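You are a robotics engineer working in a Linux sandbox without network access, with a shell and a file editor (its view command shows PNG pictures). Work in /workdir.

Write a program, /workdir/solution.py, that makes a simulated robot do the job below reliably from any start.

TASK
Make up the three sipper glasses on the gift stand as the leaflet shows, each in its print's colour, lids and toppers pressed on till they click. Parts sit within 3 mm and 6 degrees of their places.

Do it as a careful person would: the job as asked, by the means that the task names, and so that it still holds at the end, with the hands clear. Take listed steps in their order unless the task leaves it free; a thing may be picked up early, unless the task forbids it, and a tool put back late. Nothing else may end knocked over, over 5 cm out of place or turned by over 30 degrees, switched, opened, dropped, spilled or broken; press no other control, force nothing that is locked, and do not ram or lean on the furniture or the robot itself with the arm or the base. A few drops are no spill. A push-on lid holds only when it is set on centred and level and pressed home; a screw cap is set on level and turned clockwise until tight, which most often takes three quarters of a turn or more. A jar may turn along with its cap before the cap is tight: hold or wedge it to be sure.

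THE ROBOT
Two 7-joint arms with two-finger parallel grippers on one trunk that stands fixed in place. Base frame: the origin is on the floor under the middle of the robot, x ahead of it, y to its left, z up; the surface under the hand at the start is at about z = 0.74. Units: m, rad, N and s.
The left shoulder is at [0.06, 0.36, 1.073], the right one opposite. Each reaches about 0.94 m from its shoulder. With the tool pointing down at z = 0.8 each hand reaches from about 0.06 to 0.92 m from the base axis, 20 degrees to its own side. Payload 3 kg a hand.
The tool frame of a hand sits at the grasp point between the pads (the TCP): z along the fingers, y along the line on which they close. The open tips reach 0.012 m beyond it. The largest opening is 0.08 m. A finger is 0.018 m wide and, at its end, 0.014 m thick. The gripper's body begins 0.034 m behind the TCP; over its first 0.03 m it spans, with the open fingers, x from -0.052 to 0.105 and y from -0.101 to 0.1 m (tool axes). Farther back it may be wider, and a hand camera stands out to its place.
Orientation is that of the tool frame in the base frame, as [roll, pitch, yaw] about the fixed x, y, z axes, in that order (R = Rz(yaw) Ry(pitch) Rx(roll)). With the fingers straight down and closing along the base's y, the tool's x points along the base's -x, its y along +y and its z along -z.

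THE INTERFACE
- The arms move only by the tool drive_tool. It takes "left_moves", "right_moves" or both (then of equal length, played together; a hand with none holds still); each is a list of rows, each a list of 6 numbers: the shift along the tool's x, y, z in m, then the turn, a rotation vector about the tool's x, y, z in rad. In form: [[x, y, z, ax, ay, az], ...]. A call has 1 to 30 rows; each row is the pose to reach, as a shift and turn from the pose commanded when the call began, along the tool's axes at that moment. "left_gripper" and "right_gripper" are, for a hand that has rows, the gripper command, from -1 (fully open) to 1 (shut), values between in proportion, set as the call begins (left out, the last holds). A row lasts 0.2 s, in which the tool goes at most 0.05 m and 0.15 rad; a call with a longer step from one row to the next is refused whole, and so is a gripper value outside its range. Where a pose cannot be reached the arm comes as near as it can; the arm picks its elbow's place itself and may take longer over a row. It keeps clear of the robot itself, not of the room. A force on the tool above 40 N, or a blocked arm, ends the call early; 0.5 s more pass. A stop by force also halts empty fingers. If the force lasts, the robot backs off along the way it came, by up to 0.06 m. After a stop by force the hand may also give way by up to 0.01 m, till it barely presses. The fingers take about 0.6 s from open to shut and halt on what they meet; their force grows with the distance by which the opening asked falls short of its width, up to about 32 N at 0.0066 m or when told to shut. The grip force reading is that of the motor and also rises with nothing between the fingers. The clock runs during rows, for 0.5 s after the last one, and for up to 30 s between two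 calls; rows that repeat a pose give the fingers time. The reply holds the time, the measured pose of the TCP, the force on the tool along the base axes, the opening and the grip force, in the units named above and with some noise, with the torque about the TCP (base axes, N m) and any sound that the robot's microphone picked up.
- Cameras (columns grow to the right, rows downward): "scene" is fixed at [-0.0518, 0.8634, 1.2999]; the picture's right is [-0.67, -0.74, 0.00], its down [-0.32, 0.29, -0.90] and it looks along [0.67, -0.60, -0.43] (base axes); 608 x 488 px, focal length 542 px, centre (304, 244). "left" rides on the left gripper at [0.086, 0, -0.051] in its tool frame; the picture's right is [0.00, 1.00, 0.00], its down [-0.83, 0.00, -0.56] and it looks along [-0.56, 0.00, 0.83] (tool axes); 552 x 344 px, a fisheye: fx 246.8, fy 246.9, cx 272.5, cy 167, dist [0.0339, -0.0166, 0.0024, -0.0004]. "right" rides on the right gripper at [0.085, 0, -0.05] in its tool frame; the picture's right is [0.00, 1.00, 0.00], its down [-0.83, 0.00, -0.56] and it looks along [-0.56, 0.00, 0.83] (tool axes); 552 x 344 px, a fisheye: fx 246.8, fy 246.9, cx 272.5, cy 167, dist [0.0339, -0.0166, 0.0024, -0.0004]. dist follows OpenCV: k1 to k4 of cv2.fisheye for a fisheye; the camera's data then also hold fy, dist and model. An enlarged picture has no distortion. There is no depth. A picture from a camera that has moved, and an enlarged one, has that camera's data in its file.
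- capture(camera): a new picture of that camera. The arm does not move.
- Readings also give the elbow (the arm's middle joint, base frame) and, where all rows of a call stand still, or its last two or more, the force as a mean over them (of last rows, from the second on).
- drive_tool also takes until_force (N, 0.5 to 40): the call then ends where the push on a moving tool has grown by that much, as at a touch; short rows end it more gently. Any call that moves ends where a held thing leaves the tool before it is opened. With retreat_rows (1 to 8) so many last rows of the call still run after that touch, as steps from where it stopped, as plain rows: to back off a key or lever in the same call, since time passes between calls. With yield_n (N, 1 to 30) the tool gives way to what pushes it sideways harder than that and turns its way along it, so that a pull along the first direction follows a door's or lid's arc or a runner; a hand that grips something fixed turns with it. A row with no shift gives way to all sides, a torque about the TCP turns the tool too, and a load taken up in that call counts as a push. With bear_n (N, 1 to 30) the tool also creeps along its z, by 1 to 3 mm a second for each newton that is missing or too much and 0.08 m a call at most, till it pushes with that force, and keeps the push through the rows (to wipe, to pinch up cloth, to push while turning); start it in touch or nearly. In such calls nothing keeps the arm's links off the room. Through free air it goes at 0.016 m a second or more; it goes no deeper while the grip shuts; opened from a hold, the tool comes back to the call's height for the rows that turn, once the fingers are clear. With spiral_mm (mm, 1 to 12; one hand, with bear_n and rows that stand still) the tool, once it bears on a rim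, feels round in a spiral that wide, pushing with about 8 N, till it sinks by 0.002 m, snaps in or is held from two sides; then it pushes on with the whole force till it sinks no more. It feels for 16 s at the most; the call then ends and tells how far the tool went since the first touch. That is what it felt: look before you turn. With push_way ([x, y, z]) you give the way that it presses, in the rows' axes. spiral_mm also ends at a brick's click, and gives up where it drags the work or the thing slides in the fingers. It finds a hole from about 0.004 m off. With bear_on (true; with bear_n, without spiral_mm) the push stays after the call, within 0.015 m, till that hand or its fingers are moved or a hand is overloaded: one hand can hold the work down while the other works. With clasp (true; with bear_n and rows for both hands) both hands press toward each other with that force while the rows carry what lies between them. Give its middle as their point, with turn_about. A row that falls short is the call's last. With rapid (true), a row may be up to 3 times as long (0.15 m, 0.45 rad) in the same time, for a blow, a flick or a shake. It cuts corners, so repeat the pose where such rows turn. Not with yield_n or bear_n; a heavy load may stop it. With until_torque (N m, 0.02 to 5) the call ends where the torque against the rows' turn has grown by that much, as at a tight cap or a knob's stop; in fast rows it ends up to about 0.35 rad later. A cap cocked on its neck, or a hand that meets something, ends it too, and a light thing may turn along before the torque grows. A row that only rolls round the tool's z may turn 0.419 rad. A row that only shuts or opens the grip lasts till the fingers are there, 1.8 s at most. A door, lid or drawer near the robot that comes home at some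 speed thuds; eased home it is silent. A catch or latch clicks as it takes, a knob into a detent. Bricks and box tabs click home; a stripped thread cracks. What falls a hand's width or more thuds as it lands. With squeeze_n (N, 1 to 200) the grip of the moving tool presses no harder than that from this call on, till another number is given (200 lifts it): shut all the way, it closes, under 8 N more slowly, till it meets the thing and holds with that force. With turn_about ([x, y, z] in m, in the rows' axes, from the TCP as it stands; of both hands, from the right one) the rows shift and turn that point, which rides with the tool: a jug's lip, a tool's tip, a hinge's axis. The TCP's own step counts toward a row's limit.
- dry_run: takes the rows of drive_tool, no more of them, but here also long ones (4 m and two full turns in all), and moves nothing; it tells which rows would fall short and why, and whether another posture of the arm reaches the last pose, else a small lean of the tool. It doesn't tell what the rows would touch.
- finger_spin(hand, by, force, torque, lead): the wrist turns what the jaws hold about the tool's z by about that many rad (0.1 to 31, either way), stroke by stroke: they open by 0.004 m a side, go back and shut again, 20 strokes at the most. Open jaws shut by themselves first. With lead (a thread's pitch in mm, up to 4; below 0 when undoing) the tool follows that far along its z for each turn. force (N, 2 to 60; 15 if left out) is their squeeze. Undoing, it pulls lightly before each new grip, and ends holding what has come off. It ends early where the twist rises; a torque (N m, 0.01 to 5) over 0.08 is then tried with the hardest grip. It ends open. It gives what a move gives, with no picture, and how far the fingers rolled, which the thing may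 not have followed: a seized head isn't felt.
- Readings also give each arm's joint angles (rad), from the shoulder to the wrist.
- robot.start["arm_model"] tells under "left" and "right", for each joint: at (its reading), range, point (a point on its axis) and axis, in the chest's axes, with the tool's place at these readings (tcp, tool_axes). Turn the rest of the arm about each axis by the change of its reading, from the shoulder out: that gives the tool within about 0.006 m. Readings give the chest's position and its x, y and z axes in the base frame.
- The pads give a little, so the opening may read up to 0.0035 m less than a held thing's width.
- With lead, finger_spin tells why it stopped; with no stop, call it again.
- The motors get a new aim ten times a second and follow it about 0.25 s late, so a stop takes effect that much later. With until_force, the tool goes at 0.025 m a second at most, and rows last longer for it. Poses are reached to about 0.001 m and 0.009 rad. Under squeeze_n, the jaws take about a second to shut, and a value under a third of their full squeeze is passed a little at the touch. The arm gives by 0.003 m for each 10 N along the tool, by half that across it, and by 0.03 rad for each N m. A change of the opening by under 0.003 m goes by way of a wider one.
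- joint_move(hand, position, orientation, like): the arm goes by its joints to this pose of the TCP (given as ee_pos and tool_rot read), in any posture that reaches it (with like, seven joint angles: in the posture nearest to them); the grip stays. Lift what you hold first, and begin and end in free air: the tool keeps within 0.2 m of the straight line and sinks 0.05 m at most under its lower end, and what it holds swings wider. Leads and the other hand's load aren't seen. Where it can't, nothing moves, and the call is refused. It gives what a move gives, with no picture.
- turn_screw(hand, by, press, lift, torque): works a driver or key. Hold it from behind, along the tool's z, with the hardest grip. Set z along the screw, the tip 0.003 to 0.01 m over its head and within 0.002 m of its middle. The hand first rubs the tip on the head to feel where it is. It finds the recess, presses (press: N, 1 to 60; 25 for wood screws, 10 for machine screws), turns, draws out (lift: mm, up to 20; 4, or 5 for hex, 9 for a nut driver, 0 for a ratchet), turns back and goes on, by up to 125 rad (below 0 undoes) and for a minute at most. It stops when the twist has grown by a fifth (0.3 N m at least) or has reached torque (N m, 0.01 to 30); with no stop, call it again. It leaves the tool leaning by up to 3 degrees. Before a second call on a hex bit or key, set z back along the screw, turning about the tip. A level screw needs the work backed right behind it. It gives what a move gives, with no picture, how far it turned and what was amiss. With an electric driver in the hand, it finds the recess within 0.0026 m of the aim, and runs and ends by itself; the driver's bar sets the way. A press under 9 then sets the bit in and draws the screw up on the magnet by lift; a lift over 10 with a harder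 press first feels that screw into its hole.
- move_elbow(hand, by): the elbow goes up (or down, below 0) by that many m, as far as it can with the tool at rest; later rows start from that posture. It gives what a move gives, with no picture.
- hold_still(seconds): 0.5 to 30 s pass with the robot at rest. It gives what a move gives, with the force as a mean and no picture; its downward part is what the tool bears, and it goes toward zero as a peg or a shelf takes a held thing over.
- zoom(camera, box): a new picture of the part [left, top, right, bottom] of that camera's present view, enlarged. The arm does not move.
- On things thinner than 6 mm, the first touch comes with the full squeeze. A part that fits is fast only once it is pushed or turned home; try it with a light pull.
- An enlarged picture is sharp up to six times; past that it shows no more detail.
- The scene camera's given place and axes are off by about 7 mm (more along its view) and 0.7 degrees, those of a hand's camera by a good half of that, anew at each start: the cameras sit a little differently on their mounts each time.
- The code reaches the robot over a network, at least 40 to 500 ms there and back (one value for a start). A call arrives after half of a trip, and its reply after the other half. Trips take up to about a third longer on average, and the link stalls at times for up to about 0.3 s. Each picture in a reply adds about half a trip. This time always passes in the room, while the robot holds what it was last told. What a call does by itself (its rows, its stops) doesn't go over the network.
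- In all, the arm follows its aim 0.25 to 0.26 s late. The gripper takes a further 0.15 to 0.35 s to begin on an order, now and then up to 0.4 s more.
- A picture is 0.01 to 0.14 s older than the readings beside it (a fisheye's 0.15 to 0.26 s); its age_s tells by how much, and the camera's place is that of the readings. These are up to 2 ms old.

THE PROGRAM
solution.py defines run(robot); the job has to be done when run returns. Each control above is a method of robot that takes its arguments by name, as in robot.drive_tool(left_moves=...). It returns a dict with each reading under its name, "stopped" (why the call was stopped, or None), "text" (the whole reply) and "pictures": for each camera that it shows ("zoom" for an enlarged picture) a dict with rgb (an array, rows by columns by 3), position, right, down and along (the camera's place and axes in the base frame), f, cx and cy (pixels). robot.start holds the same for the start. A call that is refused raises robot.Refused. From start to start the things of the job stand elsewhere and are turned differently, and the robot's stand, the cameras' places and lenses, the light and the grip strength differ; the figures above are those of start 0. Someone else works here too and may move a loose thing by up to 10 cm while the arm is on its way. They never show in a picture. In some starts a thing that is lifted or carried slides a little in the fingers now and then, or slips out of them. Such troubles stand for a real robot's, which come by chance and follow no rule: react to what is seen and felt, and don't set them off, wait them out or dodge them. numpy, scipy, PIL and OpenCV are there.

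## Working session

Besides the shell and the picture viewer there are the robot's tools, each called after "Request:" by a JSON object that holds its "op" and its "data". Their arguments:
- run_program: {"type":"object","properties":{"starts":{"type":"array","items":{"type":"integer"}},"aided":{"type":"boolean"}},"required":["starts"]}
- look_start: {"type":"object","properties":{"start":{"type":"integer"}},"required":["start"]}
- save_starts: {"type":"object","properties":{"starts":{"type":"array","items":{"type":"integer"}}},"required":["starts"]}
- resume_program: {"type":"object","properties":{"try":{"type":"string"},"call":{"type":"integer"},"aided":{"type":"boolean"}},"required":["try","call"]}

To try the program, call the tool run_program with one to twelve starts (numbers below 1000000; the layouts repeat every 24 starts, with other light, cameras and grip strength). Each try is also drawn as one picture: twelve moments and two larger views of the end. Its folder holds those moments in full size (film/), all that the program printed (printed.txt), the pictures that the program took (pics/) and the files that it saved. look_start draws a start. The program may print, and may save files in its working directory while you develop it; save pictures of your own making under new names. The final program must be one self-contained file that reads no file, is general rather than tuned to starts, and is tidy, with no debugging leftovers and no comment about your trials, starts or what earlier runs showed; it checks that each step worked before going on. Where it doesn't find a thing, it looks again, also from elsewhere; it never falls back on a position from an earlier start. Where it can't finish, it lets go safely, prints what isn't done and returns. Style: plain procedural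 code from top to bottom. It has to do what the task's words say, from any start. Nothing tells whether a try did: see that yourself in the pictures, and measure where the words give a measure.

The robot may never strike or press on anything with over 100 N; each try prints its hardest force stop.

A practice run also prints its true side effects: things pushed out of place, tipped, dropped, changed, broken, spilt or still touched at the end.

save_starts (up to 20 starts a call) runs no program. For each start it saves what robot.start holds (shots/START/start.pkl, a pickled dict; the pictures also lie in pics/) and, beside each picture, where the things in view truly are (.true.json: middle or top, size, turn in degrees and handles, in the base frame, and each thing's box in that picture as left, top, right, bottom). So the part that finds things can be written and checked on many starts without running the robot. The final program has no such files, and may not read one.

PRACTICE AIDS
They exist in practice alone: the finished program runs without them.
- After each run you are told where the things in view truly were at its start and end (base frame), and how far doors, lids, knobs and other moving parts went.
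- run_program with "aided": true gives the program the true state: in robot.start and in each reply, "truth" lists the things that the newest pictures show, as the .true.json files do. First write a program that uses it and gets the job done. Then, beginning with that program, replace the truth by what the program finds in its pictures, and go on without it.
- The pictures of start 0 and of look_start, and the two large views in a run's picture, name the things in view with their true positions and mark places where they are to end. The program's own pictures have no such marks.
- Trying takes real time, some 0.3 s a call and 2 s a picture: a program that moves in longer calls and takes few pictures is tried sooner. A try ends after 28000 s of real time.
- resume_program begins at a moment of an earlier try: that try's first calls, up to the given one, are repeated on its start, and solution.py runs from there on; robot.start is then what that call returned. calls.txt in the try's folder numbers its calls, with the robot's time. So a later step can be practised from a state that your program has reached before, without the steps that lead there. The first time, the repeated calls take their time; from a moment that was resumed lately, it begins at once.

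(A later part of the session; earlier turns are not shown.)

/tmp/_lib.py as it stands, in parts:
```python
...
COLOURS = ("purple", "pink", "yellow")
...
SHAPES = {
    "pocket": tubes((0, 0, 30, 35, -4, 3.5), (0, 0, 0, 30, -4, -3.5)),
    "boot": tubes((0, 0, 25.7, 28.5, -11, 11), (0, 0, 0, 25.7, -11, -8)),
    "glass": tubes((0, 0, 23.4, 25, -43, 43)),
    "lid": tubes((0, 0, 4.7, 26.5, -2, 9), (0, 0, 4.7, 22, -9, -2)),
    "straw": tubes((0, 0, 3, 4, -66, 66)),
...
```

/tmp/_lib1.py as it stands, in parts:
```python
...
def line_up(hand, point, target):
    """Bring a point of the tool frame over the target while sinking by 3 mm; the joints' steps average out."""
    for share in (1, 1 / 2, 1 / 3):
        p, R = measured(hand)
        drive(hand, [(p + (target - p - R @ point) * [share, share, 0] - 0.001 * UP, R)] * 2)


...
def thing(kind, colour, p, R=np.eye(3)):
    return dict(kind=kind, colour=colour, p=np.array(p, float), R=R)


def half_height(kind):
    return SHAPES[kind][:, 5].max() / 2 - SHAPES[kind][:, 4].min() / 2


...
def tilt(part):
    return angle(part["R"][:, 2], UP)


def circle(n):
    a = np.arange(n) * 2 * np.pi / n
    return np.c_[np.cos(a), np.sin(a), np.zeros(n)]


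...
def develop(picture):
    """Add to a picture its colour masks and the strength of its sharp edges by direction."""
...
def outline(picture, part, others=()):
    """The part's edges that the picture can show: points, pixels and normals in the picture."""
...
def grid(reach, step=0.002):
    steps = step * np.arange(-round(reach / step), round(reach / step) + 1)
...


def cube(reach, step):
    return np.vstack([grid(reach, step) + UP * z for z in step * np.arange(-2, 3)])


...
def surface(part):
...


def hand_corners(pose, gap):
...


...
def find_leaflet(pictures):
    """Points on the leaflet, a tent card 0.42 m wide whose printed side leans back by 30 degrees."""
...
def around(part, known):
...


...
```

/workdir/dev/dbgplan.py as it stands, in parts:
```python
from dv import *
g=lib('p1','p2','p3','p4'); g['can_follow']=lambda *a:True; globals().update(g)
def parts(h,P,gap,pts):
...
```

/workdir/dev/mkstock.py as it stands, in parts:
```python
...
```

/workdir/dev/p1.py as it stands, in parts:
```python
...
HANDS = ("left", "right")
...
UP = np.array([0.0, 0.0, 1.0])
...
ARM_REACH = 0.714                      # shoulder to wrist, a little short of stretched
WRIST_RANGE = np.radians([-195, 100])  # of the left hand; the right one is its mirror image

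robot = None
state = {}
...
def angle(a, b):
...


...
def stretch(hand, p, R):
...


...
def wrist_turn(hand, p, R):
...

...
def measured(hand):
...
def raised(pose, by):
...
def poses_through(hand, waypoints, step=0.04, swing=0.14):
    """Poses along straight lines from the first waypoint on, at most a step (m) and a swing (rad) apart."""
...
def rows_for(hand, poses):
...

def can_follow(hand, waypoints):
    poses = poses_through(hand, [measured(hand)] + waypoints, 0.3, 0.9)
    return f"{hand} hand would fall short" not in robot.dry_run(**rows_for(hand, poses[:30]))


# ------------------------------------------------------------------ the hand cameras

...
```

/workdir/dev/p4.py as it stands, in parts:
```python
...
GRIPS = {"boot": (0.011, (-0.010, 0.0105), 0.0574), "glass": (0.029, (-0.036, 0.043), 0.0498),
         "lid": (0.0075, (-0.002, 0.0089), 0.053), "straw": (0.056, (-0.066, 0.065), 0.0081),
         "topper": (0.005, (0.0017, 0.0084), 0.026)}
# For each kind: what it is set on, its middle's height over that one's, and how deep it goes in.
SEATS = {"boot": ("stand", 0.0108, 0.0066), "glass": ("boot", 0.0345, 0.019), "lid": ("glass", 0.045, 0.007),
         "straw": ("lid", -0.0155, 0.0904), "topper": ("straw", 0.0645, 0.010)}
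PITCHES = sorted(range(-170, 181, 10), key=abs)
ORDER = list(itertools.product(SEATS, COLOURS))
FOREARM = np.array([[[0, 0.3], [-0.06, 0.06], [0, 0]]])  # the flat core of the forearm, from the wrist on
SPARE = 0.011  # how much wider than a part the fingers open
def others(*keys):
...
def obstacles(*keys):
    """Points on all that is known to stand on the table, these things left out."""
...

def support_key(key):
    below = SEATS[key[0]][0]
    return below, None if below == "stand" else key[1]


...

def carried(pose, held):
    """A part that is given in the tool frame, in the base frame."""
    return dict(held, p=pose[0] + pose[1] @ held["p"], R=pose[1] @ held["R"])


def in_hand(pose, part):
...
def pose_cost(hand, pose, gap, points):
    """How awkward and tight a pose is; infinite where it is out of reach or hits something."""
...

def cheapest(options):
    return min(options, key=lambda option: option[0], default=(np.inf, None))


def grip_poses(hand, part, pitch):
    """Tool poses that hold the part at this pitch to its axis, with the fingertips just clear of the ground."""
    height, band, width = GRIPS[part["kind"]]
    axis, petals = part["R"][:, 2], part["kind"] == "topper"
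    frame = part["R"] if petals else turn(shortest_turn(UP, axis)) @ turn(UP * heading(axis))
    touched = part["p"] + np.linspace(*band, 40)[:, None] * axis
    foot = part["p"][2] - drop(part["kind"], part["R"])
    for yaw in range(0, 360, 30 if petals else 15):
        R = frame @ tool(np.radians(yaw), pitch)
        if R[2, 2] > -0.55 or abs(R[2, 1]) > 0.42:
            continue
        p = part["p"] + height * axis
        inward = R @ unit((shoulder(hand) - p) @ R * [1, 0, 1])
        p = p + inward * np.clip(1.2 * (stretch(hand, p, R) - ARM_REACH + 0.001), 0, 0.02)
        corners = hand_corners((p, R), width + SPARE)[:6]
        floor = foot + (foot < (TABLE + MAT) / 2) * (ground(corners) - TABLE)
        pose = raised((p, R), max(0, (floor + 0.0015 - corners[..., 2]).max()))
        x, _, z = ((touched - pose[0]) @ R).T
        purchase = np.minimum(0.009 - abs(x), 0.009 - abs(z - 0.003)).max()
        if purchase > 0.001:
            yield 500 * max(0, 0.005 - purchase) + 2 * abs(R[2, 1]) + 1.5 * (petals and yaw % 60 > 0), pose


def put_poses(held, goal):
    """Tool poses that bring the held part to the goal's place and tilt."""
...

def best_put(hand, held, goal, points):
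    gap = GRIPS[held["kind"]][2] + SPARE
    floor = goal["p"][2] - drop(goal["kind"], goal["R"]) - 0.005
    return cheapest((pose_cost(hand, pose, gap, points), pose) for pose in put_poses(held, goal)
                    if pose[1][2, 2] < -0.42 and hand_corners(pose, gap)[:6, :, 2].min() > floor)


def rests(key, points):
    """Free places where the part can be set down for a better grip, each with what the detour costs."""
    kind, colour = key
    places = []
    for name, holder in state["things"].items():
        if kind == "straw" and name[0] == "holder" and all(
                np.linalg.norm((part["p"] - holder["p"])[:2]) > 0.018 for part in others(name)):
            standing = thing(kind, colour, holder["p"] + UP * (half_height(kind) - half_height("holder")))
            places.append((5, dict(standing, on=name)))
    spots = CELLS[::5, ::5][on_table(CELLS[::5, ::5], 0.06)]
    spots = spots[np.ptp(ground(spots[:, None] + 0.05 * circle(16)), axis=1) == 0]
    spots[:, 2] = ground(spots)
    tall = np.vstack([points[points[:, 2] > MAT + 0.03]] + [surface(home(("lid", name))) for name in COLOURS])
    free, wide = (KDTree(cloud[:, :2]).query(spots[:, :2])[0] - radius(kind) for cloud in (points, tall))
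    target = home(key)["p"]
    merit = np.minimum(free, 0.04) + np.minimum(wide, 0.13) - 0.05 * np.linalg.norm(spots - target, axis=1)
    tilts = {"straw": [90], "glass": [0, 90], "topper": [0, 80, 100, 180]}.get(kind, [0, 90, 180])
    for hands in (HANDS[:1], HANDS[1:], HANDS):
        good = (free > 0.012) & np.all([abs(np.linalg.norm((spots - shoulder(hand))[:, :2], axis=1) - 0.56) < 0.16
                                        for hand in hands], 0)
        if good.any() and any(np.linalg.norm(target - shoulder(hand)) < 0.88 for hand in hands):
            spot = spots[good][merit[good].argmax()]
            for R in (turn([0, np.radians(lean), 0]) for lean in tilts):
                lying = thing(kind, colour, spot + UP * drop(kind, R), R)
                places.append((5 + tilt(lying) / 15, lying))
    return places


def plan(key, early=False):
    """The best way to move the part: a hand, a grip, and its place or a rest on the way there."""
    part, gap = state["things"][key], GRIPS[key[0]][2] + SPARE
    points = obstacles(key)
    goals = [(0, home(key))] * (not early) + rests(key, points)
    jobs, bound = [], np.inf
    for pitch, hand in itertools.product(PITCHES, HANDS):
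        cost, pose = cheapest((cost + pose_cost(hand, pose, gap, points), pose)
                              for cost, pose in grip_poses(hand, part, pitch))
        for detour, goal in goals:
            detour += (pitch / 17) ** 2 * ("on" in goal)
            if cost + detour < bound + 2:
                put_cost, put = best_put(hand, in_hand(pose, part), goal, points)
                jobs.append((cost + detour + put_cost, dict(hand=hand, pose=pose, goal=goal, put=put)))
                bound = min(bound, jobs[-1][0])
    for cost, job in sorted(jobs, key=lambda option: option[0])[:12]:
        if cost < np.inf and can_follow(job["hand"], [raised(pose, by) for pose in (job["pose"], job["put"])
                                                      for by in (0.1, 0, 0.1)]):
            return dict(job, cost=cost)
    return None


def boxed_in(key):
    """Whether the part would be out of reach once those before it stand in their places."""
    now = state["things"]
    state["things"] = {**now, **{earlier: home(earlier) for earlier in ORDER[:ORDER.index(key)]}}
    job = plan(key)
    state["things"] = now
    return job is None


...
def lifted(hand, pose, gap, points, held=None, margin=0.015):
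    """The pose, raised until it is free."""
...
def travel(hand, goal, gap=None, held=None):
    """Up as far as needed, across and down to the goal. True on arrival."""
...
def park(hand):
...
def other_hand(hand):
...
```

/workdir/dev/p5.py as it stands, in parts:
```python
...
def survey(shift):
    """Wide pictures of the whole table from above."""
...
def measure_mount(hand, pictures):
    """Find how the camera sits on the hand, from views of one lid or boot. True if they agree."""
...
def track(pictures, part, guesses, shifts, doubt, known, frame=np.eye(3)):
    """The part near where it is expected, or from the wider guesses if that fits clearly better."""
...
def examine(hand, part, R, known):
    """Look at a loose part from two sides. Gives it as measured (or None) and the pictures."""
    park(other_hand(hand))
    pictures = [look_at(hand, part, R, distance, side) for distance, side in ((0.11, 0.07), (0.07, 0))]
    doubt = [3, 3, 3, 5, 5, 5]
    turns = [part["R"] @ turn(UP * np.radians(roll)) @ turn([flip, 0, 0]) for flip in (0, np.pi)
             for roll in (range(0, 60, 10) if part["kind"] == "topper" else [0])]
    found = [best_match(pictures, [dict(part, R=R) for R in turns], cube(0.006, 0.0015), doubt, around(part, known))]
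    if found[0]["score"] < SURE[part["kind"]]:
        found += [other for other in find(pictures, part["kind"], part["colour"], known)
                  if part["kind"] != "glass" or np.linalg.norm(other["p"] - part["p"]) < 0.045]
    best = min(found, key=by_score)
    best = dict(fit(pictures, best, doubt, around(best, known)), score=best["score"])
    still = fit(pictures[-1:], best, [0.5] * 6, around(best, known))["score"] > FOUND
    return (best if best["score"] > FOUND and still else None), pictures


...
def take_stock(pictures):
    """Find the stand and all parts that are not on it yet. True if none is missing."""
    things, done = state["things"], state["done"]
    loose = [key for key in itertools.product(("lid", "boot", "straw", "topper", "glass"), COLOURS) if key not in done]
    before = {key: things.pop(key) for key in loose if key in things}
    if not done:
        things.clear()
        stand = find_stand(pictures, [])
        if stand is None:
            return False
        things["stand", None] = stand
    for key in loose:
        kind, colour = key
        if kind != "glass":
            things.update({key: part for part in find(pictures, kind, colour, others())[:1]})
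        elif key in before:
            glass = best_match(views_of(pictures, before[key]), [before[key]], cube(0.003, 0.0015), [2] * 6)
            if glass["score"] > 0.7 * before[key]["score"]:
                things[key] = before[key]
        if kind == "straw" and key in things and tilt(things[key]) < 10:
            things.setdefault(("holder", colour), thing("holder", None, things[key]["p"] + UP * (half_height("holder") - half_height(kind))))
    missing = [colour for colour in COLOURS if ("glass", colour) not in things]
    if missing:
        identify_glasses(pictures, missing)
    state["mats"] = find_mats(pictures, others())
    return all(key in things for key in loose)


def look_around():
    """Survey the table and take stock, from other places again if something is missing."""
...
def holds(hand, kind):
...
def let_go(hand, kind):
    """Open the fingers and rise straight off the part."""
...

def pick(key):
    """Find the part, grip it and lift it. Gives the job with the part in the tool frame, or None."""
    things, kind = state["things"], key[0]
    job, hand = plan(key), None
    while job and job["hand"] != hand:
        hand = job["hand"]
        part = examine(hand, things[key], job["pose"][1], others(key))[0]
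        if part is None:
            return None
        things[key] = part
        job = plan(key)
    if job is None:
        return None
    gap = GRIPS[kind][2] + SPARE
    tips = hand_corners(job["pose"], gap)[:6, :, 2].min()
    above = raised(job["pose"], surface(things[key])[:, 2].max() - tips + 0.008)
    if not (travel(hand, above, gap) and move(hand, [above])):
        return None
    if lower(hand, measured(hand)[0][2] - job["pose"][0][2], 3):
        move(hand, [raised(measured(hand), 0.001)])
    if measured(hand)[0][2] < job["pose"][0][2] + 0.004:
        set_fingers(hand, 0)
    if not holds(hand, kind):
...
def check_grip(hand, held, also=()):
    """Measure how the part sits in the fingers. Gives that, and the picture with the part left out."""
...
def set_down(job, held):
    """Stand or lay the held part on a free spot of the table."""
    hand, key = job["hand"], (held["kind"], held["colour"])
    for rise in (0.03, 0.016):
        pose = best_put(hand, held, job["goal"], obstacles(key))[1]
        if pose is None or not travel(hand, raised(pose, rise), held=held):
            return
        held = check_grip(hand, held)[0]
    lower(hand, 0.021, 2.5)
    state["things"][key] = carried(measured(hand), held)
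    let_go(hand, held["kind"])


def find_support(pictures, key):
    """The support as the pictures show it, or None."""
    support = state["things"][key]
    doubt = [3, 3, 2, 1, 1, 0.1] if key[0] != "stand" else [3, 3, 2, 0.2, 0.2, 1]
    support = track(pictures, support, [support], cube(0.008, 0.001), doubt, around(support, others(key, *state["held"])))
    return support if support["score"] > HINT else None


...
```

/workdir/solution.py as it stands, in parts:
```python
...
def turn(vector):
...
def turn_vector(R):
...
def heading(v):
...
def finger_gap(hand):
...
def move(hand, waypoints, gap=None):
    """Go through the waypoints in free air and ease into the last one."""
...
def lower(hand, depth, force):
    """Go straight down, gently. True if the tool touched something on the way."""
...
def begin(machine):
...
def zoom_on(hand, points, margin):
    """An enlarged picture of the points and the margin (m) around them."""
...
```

```bash
cd /workdir; python3 - <<'E'
s=open('dev/p1.py').read()
a=s.index('def can_follow('); b=s.index('# ------------------------------------------------------------------ the hand cameras')
s=s[:a]+'''def can_take(hand, pose):
    """Whether the arm can come down to the pose; unless that is plain, the robot is asked."""
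    if angle(pose[1][:, 2], -UP) < 21 and 0.4 < stretch(hand, *pose) < 0.7 and -2.3 < wrist_turn(hand, *pose) < 1.3:
        return True
    poses = poses_through(hand, [measured(hand), raised(pose, 0.1), pose], 0.2, 0.6)
    return f"{hand} hand would fall short" not in robot.dry_run(**rows_for(hand, poses[:30]))


'''+s[b:]
s=s.replace('np.radians([-195, 100])','np.radians([-205, 110])')
open('dev/p1.py','w').write(s)
s=open('dev/p4.py').read()
s=s.replace('''def cheapest(options):
    return min(options, key=lambda option: option[0], default=(np.inf, None))
''','''def cheapest(hand, options, bound=np.inf):
    """Of (cost, pose) pairs under the bound, the cheapest one that the arm can take."""
    ranked = sorted((option for option in options if option[0] < bound), key=lambda option: option[0])
    return next((option for option in ranked[:4] if can_take(hand, option[1])), (np.inf, None))
''')
s=s.replace('def best_put(hand, held, goal, points):','def best_put(hand, held, goal, points, bound=np.inf):')
s=s.replace('''    return cheapest((pose_cost(hand, pose, gap, points), pose) for pose in put_poses(held, goal)
                    if pose[1][2, 2] < -0.42 and hand_corners(pose, gap)[:6, :, 2].min() > floor)
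''','''    return cheapest(hand, [(pose_cost(hand, pose, gap, points), pose) for pose in put_poses(held, goal)
                           if pose[1][2, 2] < -0.42 and hand_corners(pose, gap)[:6, :, 2].min() > floor], bound)
''')
a=s.index('    jobs, bound = [], np.inf'); b=s.index('def boxed_in(')
s=s[:a]+'''    job, bound = None, np.inf
    for pitch, hand in itertools.product(PITCHES, HANDS):
        detours = [detour + (pitch / 17) ** 2 * ("on" in goal) for detour, goal in goals]
        cost, pose = cheapest(hand, [(cost + pose_cost(hand, pose, gap, points), pose)
                                     for cost, pose in grip_poses(hand, part, pitch)], bound - min(detours, default=0))
        for detour, (_, goal) in zip(detours, goals):
            if cost + detour < bound:
                put_cost, put = best_put(hand, in_hand(pose, part), goal, points, bound - cost - detour)
                if put:
                    job, bound = dict(hand=hand, pose=pose, goal=goal, put=put), cost + detour + put_cost
    return job


'''+s[b:]
s=s.replace('[0, 80, 100, 180]','[0, 80, 95, 110, 180]')
s=s.replace('''                places.append((5 + tilt(lying) / 15, lying))
''','''                idle = tilt(lying) > max(45, tilt(state["things"][key]) - 45)
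                places.append((5 + tilt(lying) / 15 + 8 * idle, lying))
''')
s=s.replace('for yaw in range(0, 360, 30 if petals else 15):','for yaw in range(0, 360, 30 if petals else 10):')
open('dev/p4.py','w').write(s)
E
sed -i "s/g\['can_follow'\]/g['can_take']/" dev/evplan.py dev/dbgplan.py
(./py dev/evplan.py 8 5 > /tmp/a.txt 2>&1 & ./py dev/evplan.py 9 10 > /tmp/b.txt 2>&1; wait); cat /tmp/a.txt /tmp/b.txt
```

```text
8 33.3
   early ('topper', 'yellow') before boot [0.55  0.07  0.749]-158/20[0.019 0.023]
   pur boot t2 l -198/38 r[39. 22.]> 90/40 r[25. 25.] REST0[ 0.65 -0.05]
   pur boot t0 l -15/0 r[52. 35.]> -26/0 r[ 3. 22.] 
   pur lid t1 l -62/-20 r[25. 10.]> -18/-19 r[ 7. 35.] 
5 36.7
   pur boot t16 l -17/16 r[17.  9.]> -12/0 r[ 3. 49.] 
   yel glass t102 l -115/43 r[205.   9.]> -19/-59 r[106.   7.] REST0[0.59 0.31]
   yel glass t0 l -14/0 r[123.  97.]> -46/0 r[27. 26.] 
   yel topper t89 r 22/40 r[41. 17.]> 99/-49 r[13. 40.] 
9 42.2
   pin glass t93 l 63/20 r[30. 22.]> -21/0 r[43. 32.] REST90[0.47 0.05]
   pin glass t90 l 38/41 r[42.  9.]> -16/-50 r[104.  34.] REST0[0.53 0.33]
   pin glass t0 l -16/0 r[104.  90.]> -23/0 r[27. 26.] 
   yel glass t85 l 69/-4 r[1000.   63.]> -10/0 r[69. 51.] REST90[0.53 0.33]
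   yel glass t90 l 3/40 r[70. 26.]> -11/-49 r[104.  34.] REST0[0.53 0.33]
   yel glass t0 l -16/0 r[104.  95.]> -17/0 r[27. 26.] 
10 37.5
   pur topper t180 r -86/-19 r[23. 21.]> -52/49 r[15.  7.] REST110[ 0.59 -0.33]
   pur topper t110 r 3/9 r[46. 34.]> -11/-19 r[49. 28.] REST80[ 0.59 -0.33]
   pur topper t80 r 3/29 r[39. 12.]> -18/-49 r[15. 36.] 
```

```bash
cd /workdir; df -h . | tail -1; ls runs/011_start0/pics | head -5; python3 - <<'E'
s=open('dev/p4.py').read()
a=s.index('# For each kind: what it is set on'); b=s.index('PITCHES =')
s=s[:a]+'''# What each kind is set on, in the leaflet's order, and how deep a part goes into or over each of these.
SEATS = {"boot": "stand", "glass": "boot", "lid": "glass", "straw": "lid", "topper": "straw"}
DEPTHS = {"stand": 0.0066, "boot": 0.019, "glass": 0.007, "lid": 0.0904, "straw": 0.010, "holder": 0.030}
'''+s[b:]
a=s.index('def support_key('); b=s.index('def carried(')
s=s[:a]+'''def seated(key, below, support):
    """The part as it is to sit on that support."""
    kind, colour = key
    mouth = support["p"] + support["R"] @ [POCKETS[colour] * (kind == "boot"), 0, SHAPES[below[0]][:, 5].max()]
    middle = mouth + UP * (half_height(kind) - DEPTHS[below[0]])
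    along = turn(UP * heading(state["things"][STAND]["R"][:, 0]))
    return dict(thing(kind, colour, middle, along), on=below, mouth=mouth)


def home(key):
    """The part as it is to sit in the finished set."""
    below = STAND if key[0] == "boot" else (SEATS[key[0]], key[1])
    return seated(key, below, state["things"][below] if below in state["done"] | {STAND} else home(below))


'''+s[b:]
s=s.replace('''            standing = thing(kind, colour, holder["p"] + UP * (half_height(kind) - half_height("holder")))
            places.append((5, dict(standing, on=name)))
''','''            places.append((5, seated(key, name, holder)))
''')
s=s.replace('ORDER = list','STAND = ("stand", None)\nORDER = list')
open('dev/p4.py','w').write(s)

s=open('dev/p5.py').read()
s=s.replace('things["stand", None] = stand','things[STAND] = stand')
s=s.replace('''for flip in (0, np.pi)
''','''for flip in (0, np.pi)[:1 + (tilt(part) > 45 or part["kind"] != "glass")]
''')
a=s.index('def pick(key):'); b=s.index('    gap = GRIPS[kind][2] + SPARE\n    tips')
s=s[:a]+'''def pick(key, early):
    """Find the part and grip it. Gives the job with the part in the tool frame, or None."""
    things, kind = state["things"], key[0]
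    job, looked = plan(key, early), []
    while job and job["hand"] not in looked:
        looked.append(job["hand"])
        part = examine(job["hand"], things[key], job["pose"][1], others(key))[0]
        if part is None:
            return None
        things[key] = part
        job = plan(key, early)
    if job is None:
        return None
    hand = job["hand"]
    park(other_hand(hand))
'''+s[b:]
a=s.index('def find_support(')
s=s[:a]+'''def find_support(pictures, below, key):
    """The support as the pictures show it, or None."""
    support = state["things"][below]
    doubt = [3, 3, 2, 0.2, 0.2, 1] if below == STAND else [3, 3, 2, 1, 1, 0.1]
    support = track(pictures, support, [support], cube(0.008, 0.001), doubt, around(support, others(below, key)))
    return support if support["score"] > HINT else None


def push_in(hand, held, goal):
    """Lower the held part into its seat, and press a lid or topper till it clicks. True if it got there."""
    def short():
        return carried(measured(hand), held)["p"][2] - goal["p"][2]

    line_up(hand, held["p"] - half_height(held["kind"]) * held["R"][:, 2], goal["mouth"])
    state["heard"] = ""
    lower(hand, short() + 0.004, 3)
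    if held["kind"] not in ("lid", "topper"):
        return short() < 0.003
    if "snap" not in state["heard"] and short() < DEPTHS[goal["on"][0]] - 0.002:
        lower(hand, short() + 0.008, 15)
    return "snap" in state["heard"]


def insert(job, held):
    """Line the held part up over its support by eye and push it in. True if it went all the way."""
    hand, goal, things = job["hand"], job["goal"], state["things"]
    key, below = (held["kind"], held["colour"]), goal["on"]
    points, pictures = obstacles(key), []
    for attempt in range(10):
        pose = best_put(hand, held, goal, points)[1]
        if pose is None:
            return False
        over = raised(pose, DEPTHS[below[0]] + 0.006)
        if attempt == 0:
            views = [lifted(hand, (over[0] + over[1] @ [-0.03, side, 0], over[1]), finger_gap(hand), points, held)
                     for side in (0.03, -0.03)]
            arrived = travel(hand, min(views, key=lambda view: view[0][2] + stretch(hand, *view) / 10), held=held)
        elif attempt == 1 or np.linalg.norm(turn_vector(over[1].T @ measured(hand)[1])) > 0.15:
            arrived = travel(hand, over, held=held)
        else:
            arrived = move(hand, [raised(measured(hand), max(0, over[0][2] - measured(hand)[0][2])), over])
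        if not (arrived and holds(hand, key[0])):
            return False
        held, picture = check_grip(hand, held, [goal["mouth"] + 0.03 * circle(8)])
        pictures = pictures[:1] + [picture]
        support = find_support(pictures, below, key)
        if support is None:
            return False
        things[below] = support
        goal = seated(key, below, support)
        if attempt > 0 and tilt(carried(measured(hand), held)) < 2 and push_in(hand, held, goal):
            things[key] = goal
            return holds(hand, key[0])
    return False


def sits_right(hand, key):
    """Look whether the part that was just let go sits on its place."""
    things = state["things"]
    part = things[key]
    move(hand, [raised(measured(hand), 0.02)])
    picture = develop(zoom_on(hand, surface(part)[::9], 0.015))
    seen = track([picture], part, [part], grid(0.008, 0.001), [2, 2, 1, 3, 3, 3], around(part, others(key)))
    things[key] = seen
    return seen["score"] > HINT and np.linalg.norm(seen["p"] - part["p"]) < 0.003 and tilt(seen) < 5


def bring(key, early=False):
    """Take one part to its place, or if it is early for that, to a free spot. True when it is there."""
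    for _ in range(8):
        job = pick(key, early)
        if job:
            hand, goal = job["hand"], job["goal"]
            arrived = insert(job, job["held"]) if "on" in goal else set_down(job, job["held"])
            let_go(hand, key[0])
            if arrived and (early or goal.get("on") == home(key)["on"] and sits_right(hand, key)):
                return True
            if arrived:
                continue
        if not look_around():
            return False
    return False


def run(machine):
    begin(machine)
    state.update(things={}, done=set(), mats=np.zeros(CELLS.shape[:2]))
    pictures = survey(0)
    for hand in HANDS:
        measure_mount(hand, pictures)
    state["leaflet"] = find_leaflet(pictures)
    if take_stock(pictures) or look_around():
        for number, key in enumerate(ORDER):
            if key[1] == COLOURS[0]:
                for later in ORDER[number + 1:]:
                    if boxed_in(later):
                        bring(later, early=True)
            if not bring(key):
                break
            state["done"].add(key)
    for hand in HANDS:
        park(hand)
    for kind, colour in ORDER:
        if (kind, colour) not in state["done"]:
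            print(f"Not done: the {colour} {kind} is not in its place.")
'''
s=s.replace('''        if pose is None or not travel(hand, raised(pose, rise), held=held):
            return
''','''        if pose is None or not travel(hand, raised(pose, rise), held=held):
            return False
''')
s=s.replace('''    state["things"][key] = carried(measured(hand), held)
    let_go(hand, held["kind"])
''','''    state["things"][key] = carried(measured(hand), held)
    return holds(hand, held["kind"])
''')
open('dev/p5.py','w').write(s)
E
cat > dev/dbg.py <<'E'
# ---- development wrappers
import time as _time, pickle as _pickle, traceback as _tb
np.set_printoptions(precision=4, suppress=True, linewidth=200)
_D = dict(n=0, t0=_time.time(), truth=[], log=[], k=0, out=open('log.txt', 'w'))
_KIND = {'glass boot': 'boot', 'sipper lid': 'lid', 'straw topper': 'topper', 'straw': 'straw', 'sipper glass': 'glass', 'gift stand': 'stand'}
def _p(*a):
    print('%4d %4d' % (_time.time() - _D['t0'], state['reply'].get('clock', 0)), *a, file=_D['out'], flush=True)
def _truth(part):
    c = [t for t in _D['truth'] if [v for k, v in _KIND.items() if t['name'].endswith(k)][:1] == [part['kind']] and (part['kind'] in ('glass', 'stand') or t['name'].startswith(part['colour']))]
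    return min(c, key=lambda t: np.linalg.norm(t['centre'] - part['p'])) if c else None
def _err(part):
    if part is None: return 'None'
    t = _truth(part)
    s = '%s %s sc%d tilt%.1f' % ((part['colour'] or '-')[:3], part['kind'], 100 * part.get('score', 0), tilt(part))
    return s + (' err%s/%d' % (((part['p'] - t['centre'] - UP * .003 * (part['kind'] == 'stand')) * 1000).round(1), t['tilt']) if t else ' at %s' % part['p'].round(3))
def _save(tag, pictures, parts, known=()):
    ims = []
    for pic in pictures:
        im = np.clip(pic['rgb'] * 1.25, 0, 255).astype(np.uint8)
        for part in parts:
            if part:
                for u in outline(pic, part, known)[1]: cv2.circle(im, (int(u[0] * 8), int(u[1] * 8)), 6, (0, 255, 0), -1, cv2.LINE_AA, 3)
        ims.append(cv2.resize(im, (552, 552)))
    _D['k'] += 1
    cv2.imwrite('d%03d_%s.jpg' % (_D['k'], tag), np.hstack(ims)[..., ::-1])
    return 'd%03d' % _D['k']
def _light(x):
    if isinstance(x, dict) and 'rgb' in x: return {k: v for k, v in x.items() if k in ('position', 'axes', 'f', 'cx', 'cy', 'hand', 'pose', 'gap', 'n', 'truth')}
    if isinstance(x, (list, tuple)): return type(x)(map(_light, x))
    return x
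def _snap(tag, *a):
    _D['log'].append((tag, _D['k'] + 1, _pickle.dumps((_light(a), {k: state[k] for k in ('things', 'done', 'mount_error', 'table') if k in state}))))
def _wrap(name):
    def deco(f):
        g = globals()[name]
        globals()[name] = lambda *a, **k: f(g, *a, **k)
    return deco
class _Rob:
    def __init__(s, r): s.r = r; s.start = r.start; s.Refused = r.Refused
    def __getattr__(s, n):
        def call(**k):
            r = getattr(s.r, n)(**k)
            if n == 'zoom': _D['truth'] = r.get('truth', [])
            if n == 'dry_run' and 'short' in r['text']: _p('     dry:', r['text'][:150])
            if n == 'drive_tool' and (r['stopped'] and 'as was asked' not in r['stopped'] or r.get('heard')): _p('     drive:', (r['stopped'] or '')[:160], r.get('heard', ''))
            return r
        return call
@_wrap('zoom')
def _(g, *a):
    pic = g(*a); pic['n'] = _D['n']; pic['truth'] = _D['truth']; _D['n'] += 1; _D['log'].append(('pic', pic['n'], _light(pic))); return pic
@_wrap('move')
def _(g, hand, way, *a, **k):
    r = g(hand, way, *a, **k)
    if not r: _p('     move failed', hand, way[-1][0], measured(hand)[0], 'gap', finger_gap(hand))
    return r
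@_wrap('measure_mount')
def _(g, hand, *a):
    r = g(hand, *a); e = state['mount_error'][hand]; _p('mount', hand, r, (e[:3] * 1000).round(1), np.degrees(e[3:]).round(2)); return r
@_wrap('take_stock')
def _(g, pictures):
    _snap('stock', pictures); r = g(pictures)
    _p('stock', r, np.array(state['table']), 'missing', [k for k in ORDER if k not in state['things']], ' '.join('%s%s:%d' % (k[0][0], (k[1] or '-')[:2], 100 * v.get('score', 0)) for k, v in state['things'].items())); return r
@_wrap('print_marks')
def _(g, *a):
    r = g(*a); _p('   marks', r.round()); return r
@_wrap('examine')
def _(g, hand, part, R, known):
    r = g(hand, part, R, known); _snap('examine', r[1], part, known, r[0])
    _p('  examine', hand, _err(r[0]), 'moved %.1f' % (1000 * np.linalg.norm(r[0]['p'] - part['p'])) if r[0] else '', _save('examine', r[1], [r[0] or part], around(part, known))); return r
def _desc(h, P):
    return '%d/%d' % (np.degrees(wrist_turn(h, *P)), angle(P[1][:, 2], -UP) * np.sign(P[1][2, 0]))
@_wrap('pick')
def _(g, key, early):
    _p('PICK', key, 'early' * early); _snap('pick', key); job = g(key, early)
    if job: _p('  picked', job['hand'], _desc(job['hand'], job['pose']), '>', _desc(job['hand'], job['put']), job['goal'].get('on', 'rest%d' % tilt(job['goal'])), 'gap', finger_gap(job['hand']), 'held', (job['held']['p'] * 1000).round(1))
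    else: _p('  pick failed', [finger_gap(h) for h in HANDS])
    return job
@_wrap('check_grip')
def _(g, hand, held, *a):
    r = g(hand, held, *a); _snap('grip', r[1], held, r[0]); part = carried(measured(hand), r[0])
    _p('  grip', _err(part), 'shift', ((r[0]['p'] - held['p']) * 1000).round(1), 'turn %.1f' % angle(r[0]['R'][:, 2], held['R'][:, 2]), _save('grip', [dict(r[1], clear=r[1]['clear'] * 0 + 1)], [part])); return r
@_wrap('find_support')
def _(g, pictures, below, key):
    old = state['things'][below]; _snap('support', pictures, below, key); r = g(pictures, below, key)
    _p('  support', _err(r), 'shift', ((r['p'] - old['p']) * 1000).round(1) if r else '', _save('support', pictures, [r or old], around(old, others(below, key)))); return r
@_wrap('push_in')
def _(g, hand, held, goal):
    r = g(hand, held, goal); c = carried(measured(hand), held)
    _p('  PUSH', r, ((c['p'] - goal['p']) * 1000).round(1), state['heard'], state['reply'][hand + '_ft_force']); return r
@_wrap('set_down')
def _(g, job, held):
    r = g(job, held); c = carried(measured(job['hand']), held); _p('  set down', r, ((c['p'] - job['goal']['p']) * 1000).round(1)); return r
@_wrap('sits_right')
def _(g, hand, key):
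    old = state['things'][key]; r = g(hand, key); new = state['things'][key]
    _p('  sits', r, _err(new), 'off', ((new['p'] - old['p']) * 1000).round(1)); return r
@_wrap('run')
def _(g, machine):
    try: g(_Rob(machine))
    except Exception: print(_tb.format_exc()[-1500:]); _p(_tb.format_exc())
    _p('END', len(state['done']))
    print('done', len(state['done']), 'real', int(_time.time() - _D['t0']), 'pics', _D['n'])
    _pickle.dump(dict(log=_D['log'], state={k: v for k, v in state.items() if k not in ('reply',)}), open('log.pkl', 'wb'))
E
cat > mk <<'E'
#!/bin/bash
# ./mk [dbg]  builds solution.py
cd /workdir
python3 - "$@" <<'P'
import sys
parts=['p1','p2','p3','p4','p5']+sys.argv[1:]
open('solution.py','w').write('\n\n'.join(open(f'dev/{p}.py').read().strip('\n')+'\n' for p in parts))
P
python3 -m py_compile solution.py && wc -l solution.py; rm -rf __pycache__
E
chmod +x mk; ./mk dbg; python3 -m pyflakes solution.py 2>&1 | head
```

```text
/dev/vda        252G  1.8G   80G   3% /
000_left.json
000_left.png
000_right.json
000_right.png
000_scene.json
1512 solution.py
python3.13: No module named pyflakes
```

Request:
{"op": "run_program", "data": {"starts": [2,4], "aided": true}}

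```text
start 2: the program ran to its end; ended at 966 s after 658 calls; force stops 0; side effects: none; picture: runs/015_start2/film.png
truly, at the start (base frame, m): gift stand middle [0.716, 0.192, 0.749], turned -5.0 degrees; purple glass boot middle [0.802, 0.611, 0.751], turned 83.0 degrees; sipper glass middle [0.581, 0.626, 0.783], turned -78.0 degrees; purple straw middle [0.786, -0.175, 0.815], turned 0.0 degrees; pink glass boot middle [0.818, 0.326, 0.751], turned 105.0 degrees; sipper glass middle [0.7, 0.497, 0.792], turned -172.0 degrees; pink straw middle [0.606, -0.175, 0.815], turned 0.0 degrees; yellow glass boot middle [0.83, 0.451, 0.76], turned 82.0 degrees; sipper glass middle [0.53, 0.348, 0.783], turned 72.0 degrees; yellow straw middle [0.696, -0.175, 0.815], turned 0.0 degrees; purple sipper lid middle [0.733, -0.347, 0.749], turned 24.0 degrees; purple straw topper middle [0.856, -0.226, 0.749], turned 68.0 degrees; pink sipper lid middle [0.532, 0.202, 0.749], turned -147.0 degrees; pink straw topper middle [0.844, -0.099, 0.749], turned -24.0 degrees; yellow sipper lid middle [0.772, 0.016, 0.756], turned 117.0 degrees; yellow straw topper middle [0.556, -0.233, 0.749], turned -84.0 degrees
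truly, at the end (base frame, m): gift stand middle [0.715, 0.192, 0.749], turned -5.0 degrees; purple glass boot middle [0.635, 0.199, 0.763], turned 18.0 degrees; sipper glass middle [0.635, 0.2, 0.798], turned -111.0 degrees; purple straw middle [0.635, 0.2, 0.826], turned 137.0 degrees; pink glass boot middle [0.715, 0.192, 0.763], turned 96.0 degrees; sipper glass middle [0.715, 0.192, 0.798], turned 167.0 degrees; pink straw middle [0.714, 0.193, 0.826], turned 24.0 degrees; yellow glass boot middle [0.797, 0.184, 0.763], turned 51.0 degrees; sipper glass middle [0.797, 0.185, 0.798], turned 66.0 degrees; yellow straw middle [0.797, 0.184, 0.826], turned 24.0 degrees; purple sipper lid middle [0.635, 0.2, 0.843], turned 67.0 degrees; purple straw topper middle [0.637, 0.201, 0.891], turned 114.0 degrees; pink sipper lid middle [0.715, 0.192, 0.843], turned -134.0 degrees; pink straw topper middle [0.715, 0.192, 0.891], turned -6.0 degrees; yellow sipper lid middle [0.797, 0.185, 0.843], turned 135.0 degrees; yellow straw topper middle [0.797, 0.184, 0.891], turned -65.0 degrees
done 15 real 1487 pics 145

start 4: the program ran to its end; ended at 1549 s after 1048 calls; force stops 0; side effects: none; picture: runs/015_start4/film.png
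truly, at the start (base frame, m): gift stand middle [0.614, 0.17, 0.749], turned 104.0 degrees; purple glass boot middle [0.761, 0.606, 0.751], turned -147.0 degrees; sipper glass middle [0.689, 0.474, 0.792], turned -113.0 degrees; purple straw middle [0.686, -0.175, 0.815], turned 0.0 degrees; pink glass boot middle [0.748, 0.22, 0.751], turned -30.0 degrees; sipper glass middle [0.541, 0.63, 0.783], turned 150.0 degrees; pink straw middle [0.506, -0.175, 0.815], turned 0.0 degrees; yellow glass boot middle [0.631, 0.355, 0.758], turned -174.0 degrees; sipper glass middle [0.535, 0.545, 0.792], turned 176.0 degrees; yellow straw middle [0.596, -0.175, 0.815], turned 0.0 degrees; purple sipper lid middle [0.594, -0.065, 0.758], turned 124.0 degrees; purple straw topper middle [0.441, 0.27, 0.749], turned 172.0 degrees; pink sipper lid middle [0.582, -0.277, 0.749], turned -161.0 degrees; pink straw topper middle [0.47, 0.155, 0.749], turned 5.0 degrees; yellow sipper lid middle [0.779, -0.302, 0.749], turned 177.0 degrees; yellow straw topper middle [0.466, -0.19, 0.758], turned 117.0 degrees
truly, at the end (base frame, m): gift stand middle [0.614, 0.169, 0.749], turned 104.0 degrees; purple glass boot middle [0.632, 0.09, 0.763], turned -44.0 degrees; sipper glass middle [0.632, 0.09, 0.798], turned -144.0 degrees; purple straw middle [0.631, 0.091, 0.826], turned 29.0 degrees; pink glass boot middle [0.614, 0.169, 0.763], turned -16.0 degrees; sipper glass middle [0.613, 0.169, 0.798], turned 44.0 degrees; pink straw middle [0.613, 0.17, 0.826], turned 29.0 degrees; yellow glass boot middle [0.595, 0.249, 0.763], turned -116.0 degrees; sipper glass middle [0.595, 0.25, 0.798], turned 130.0 degrees; yellow straw middle [0.595, 0.25, 0.826], turned 29.0 degrees;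 purple sipper lid middle [0.632, 0.09, 0.843], turned 127.0 degrees; purple straw topper middle [0.631, 0.091, 0.891], turned 163.0 degrees; pink sipper lid middle [0.613, 0.169, 0.843], turned 123.0 degrees; pink straw topper middle [0.613, 0.17, 0.891], turned -17.0 degrees; yellow sipper lid middle [0.595, 0.25, 0.843], turned 142.0 degrees; yellow straw topper middle [0.596, 0.25, 0.891], turned 103.0 degrees
done 15 real 2432 pics 252
```

```bash
cd /workdir; ls; ls runs | tail; cat mk; wc -l dev/*.py
```

```text
dev
mk
pics
py
runs
shots
solution.py
start0
011_start5
011_start7
011_start8
011_start9
012_start1
013_start1
013_start2
014_start1
015_start2
015_start4
#!/bin/bash
# ./mk [dbg]  builds solution.py
cd /workdir
python3 - "$@" <<'P'
import sys
parts=['p1','p2','p3','p4','p5']+sys.argv[1:]
open('solution.py','w').write('\n\n'.join(open(f'dev/{p}.py').read().strip('\n')+'\n' for p in parts))
P
python3 -m py_compile solution.py && wc -l solution.py; rm -rf __pycache__
   62 dev/base0.py
  103 dev/dbg.py
   20 dev/dbgplan.py
   59 dev/dims.py
   32 dev/dv.py
   20 dev/ev1.py
   21 dev/ev2.py
   23 dev/evplan.py
   15 dev/mkstock.py
   13 dev/mont.py
  256 dev/p1.py
  306 dev/p2.py
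  276 dev/p3.py
  224 dev/p4.py
  337 dev/p5.py
   40 dev/refcal.py
 1807 total
```

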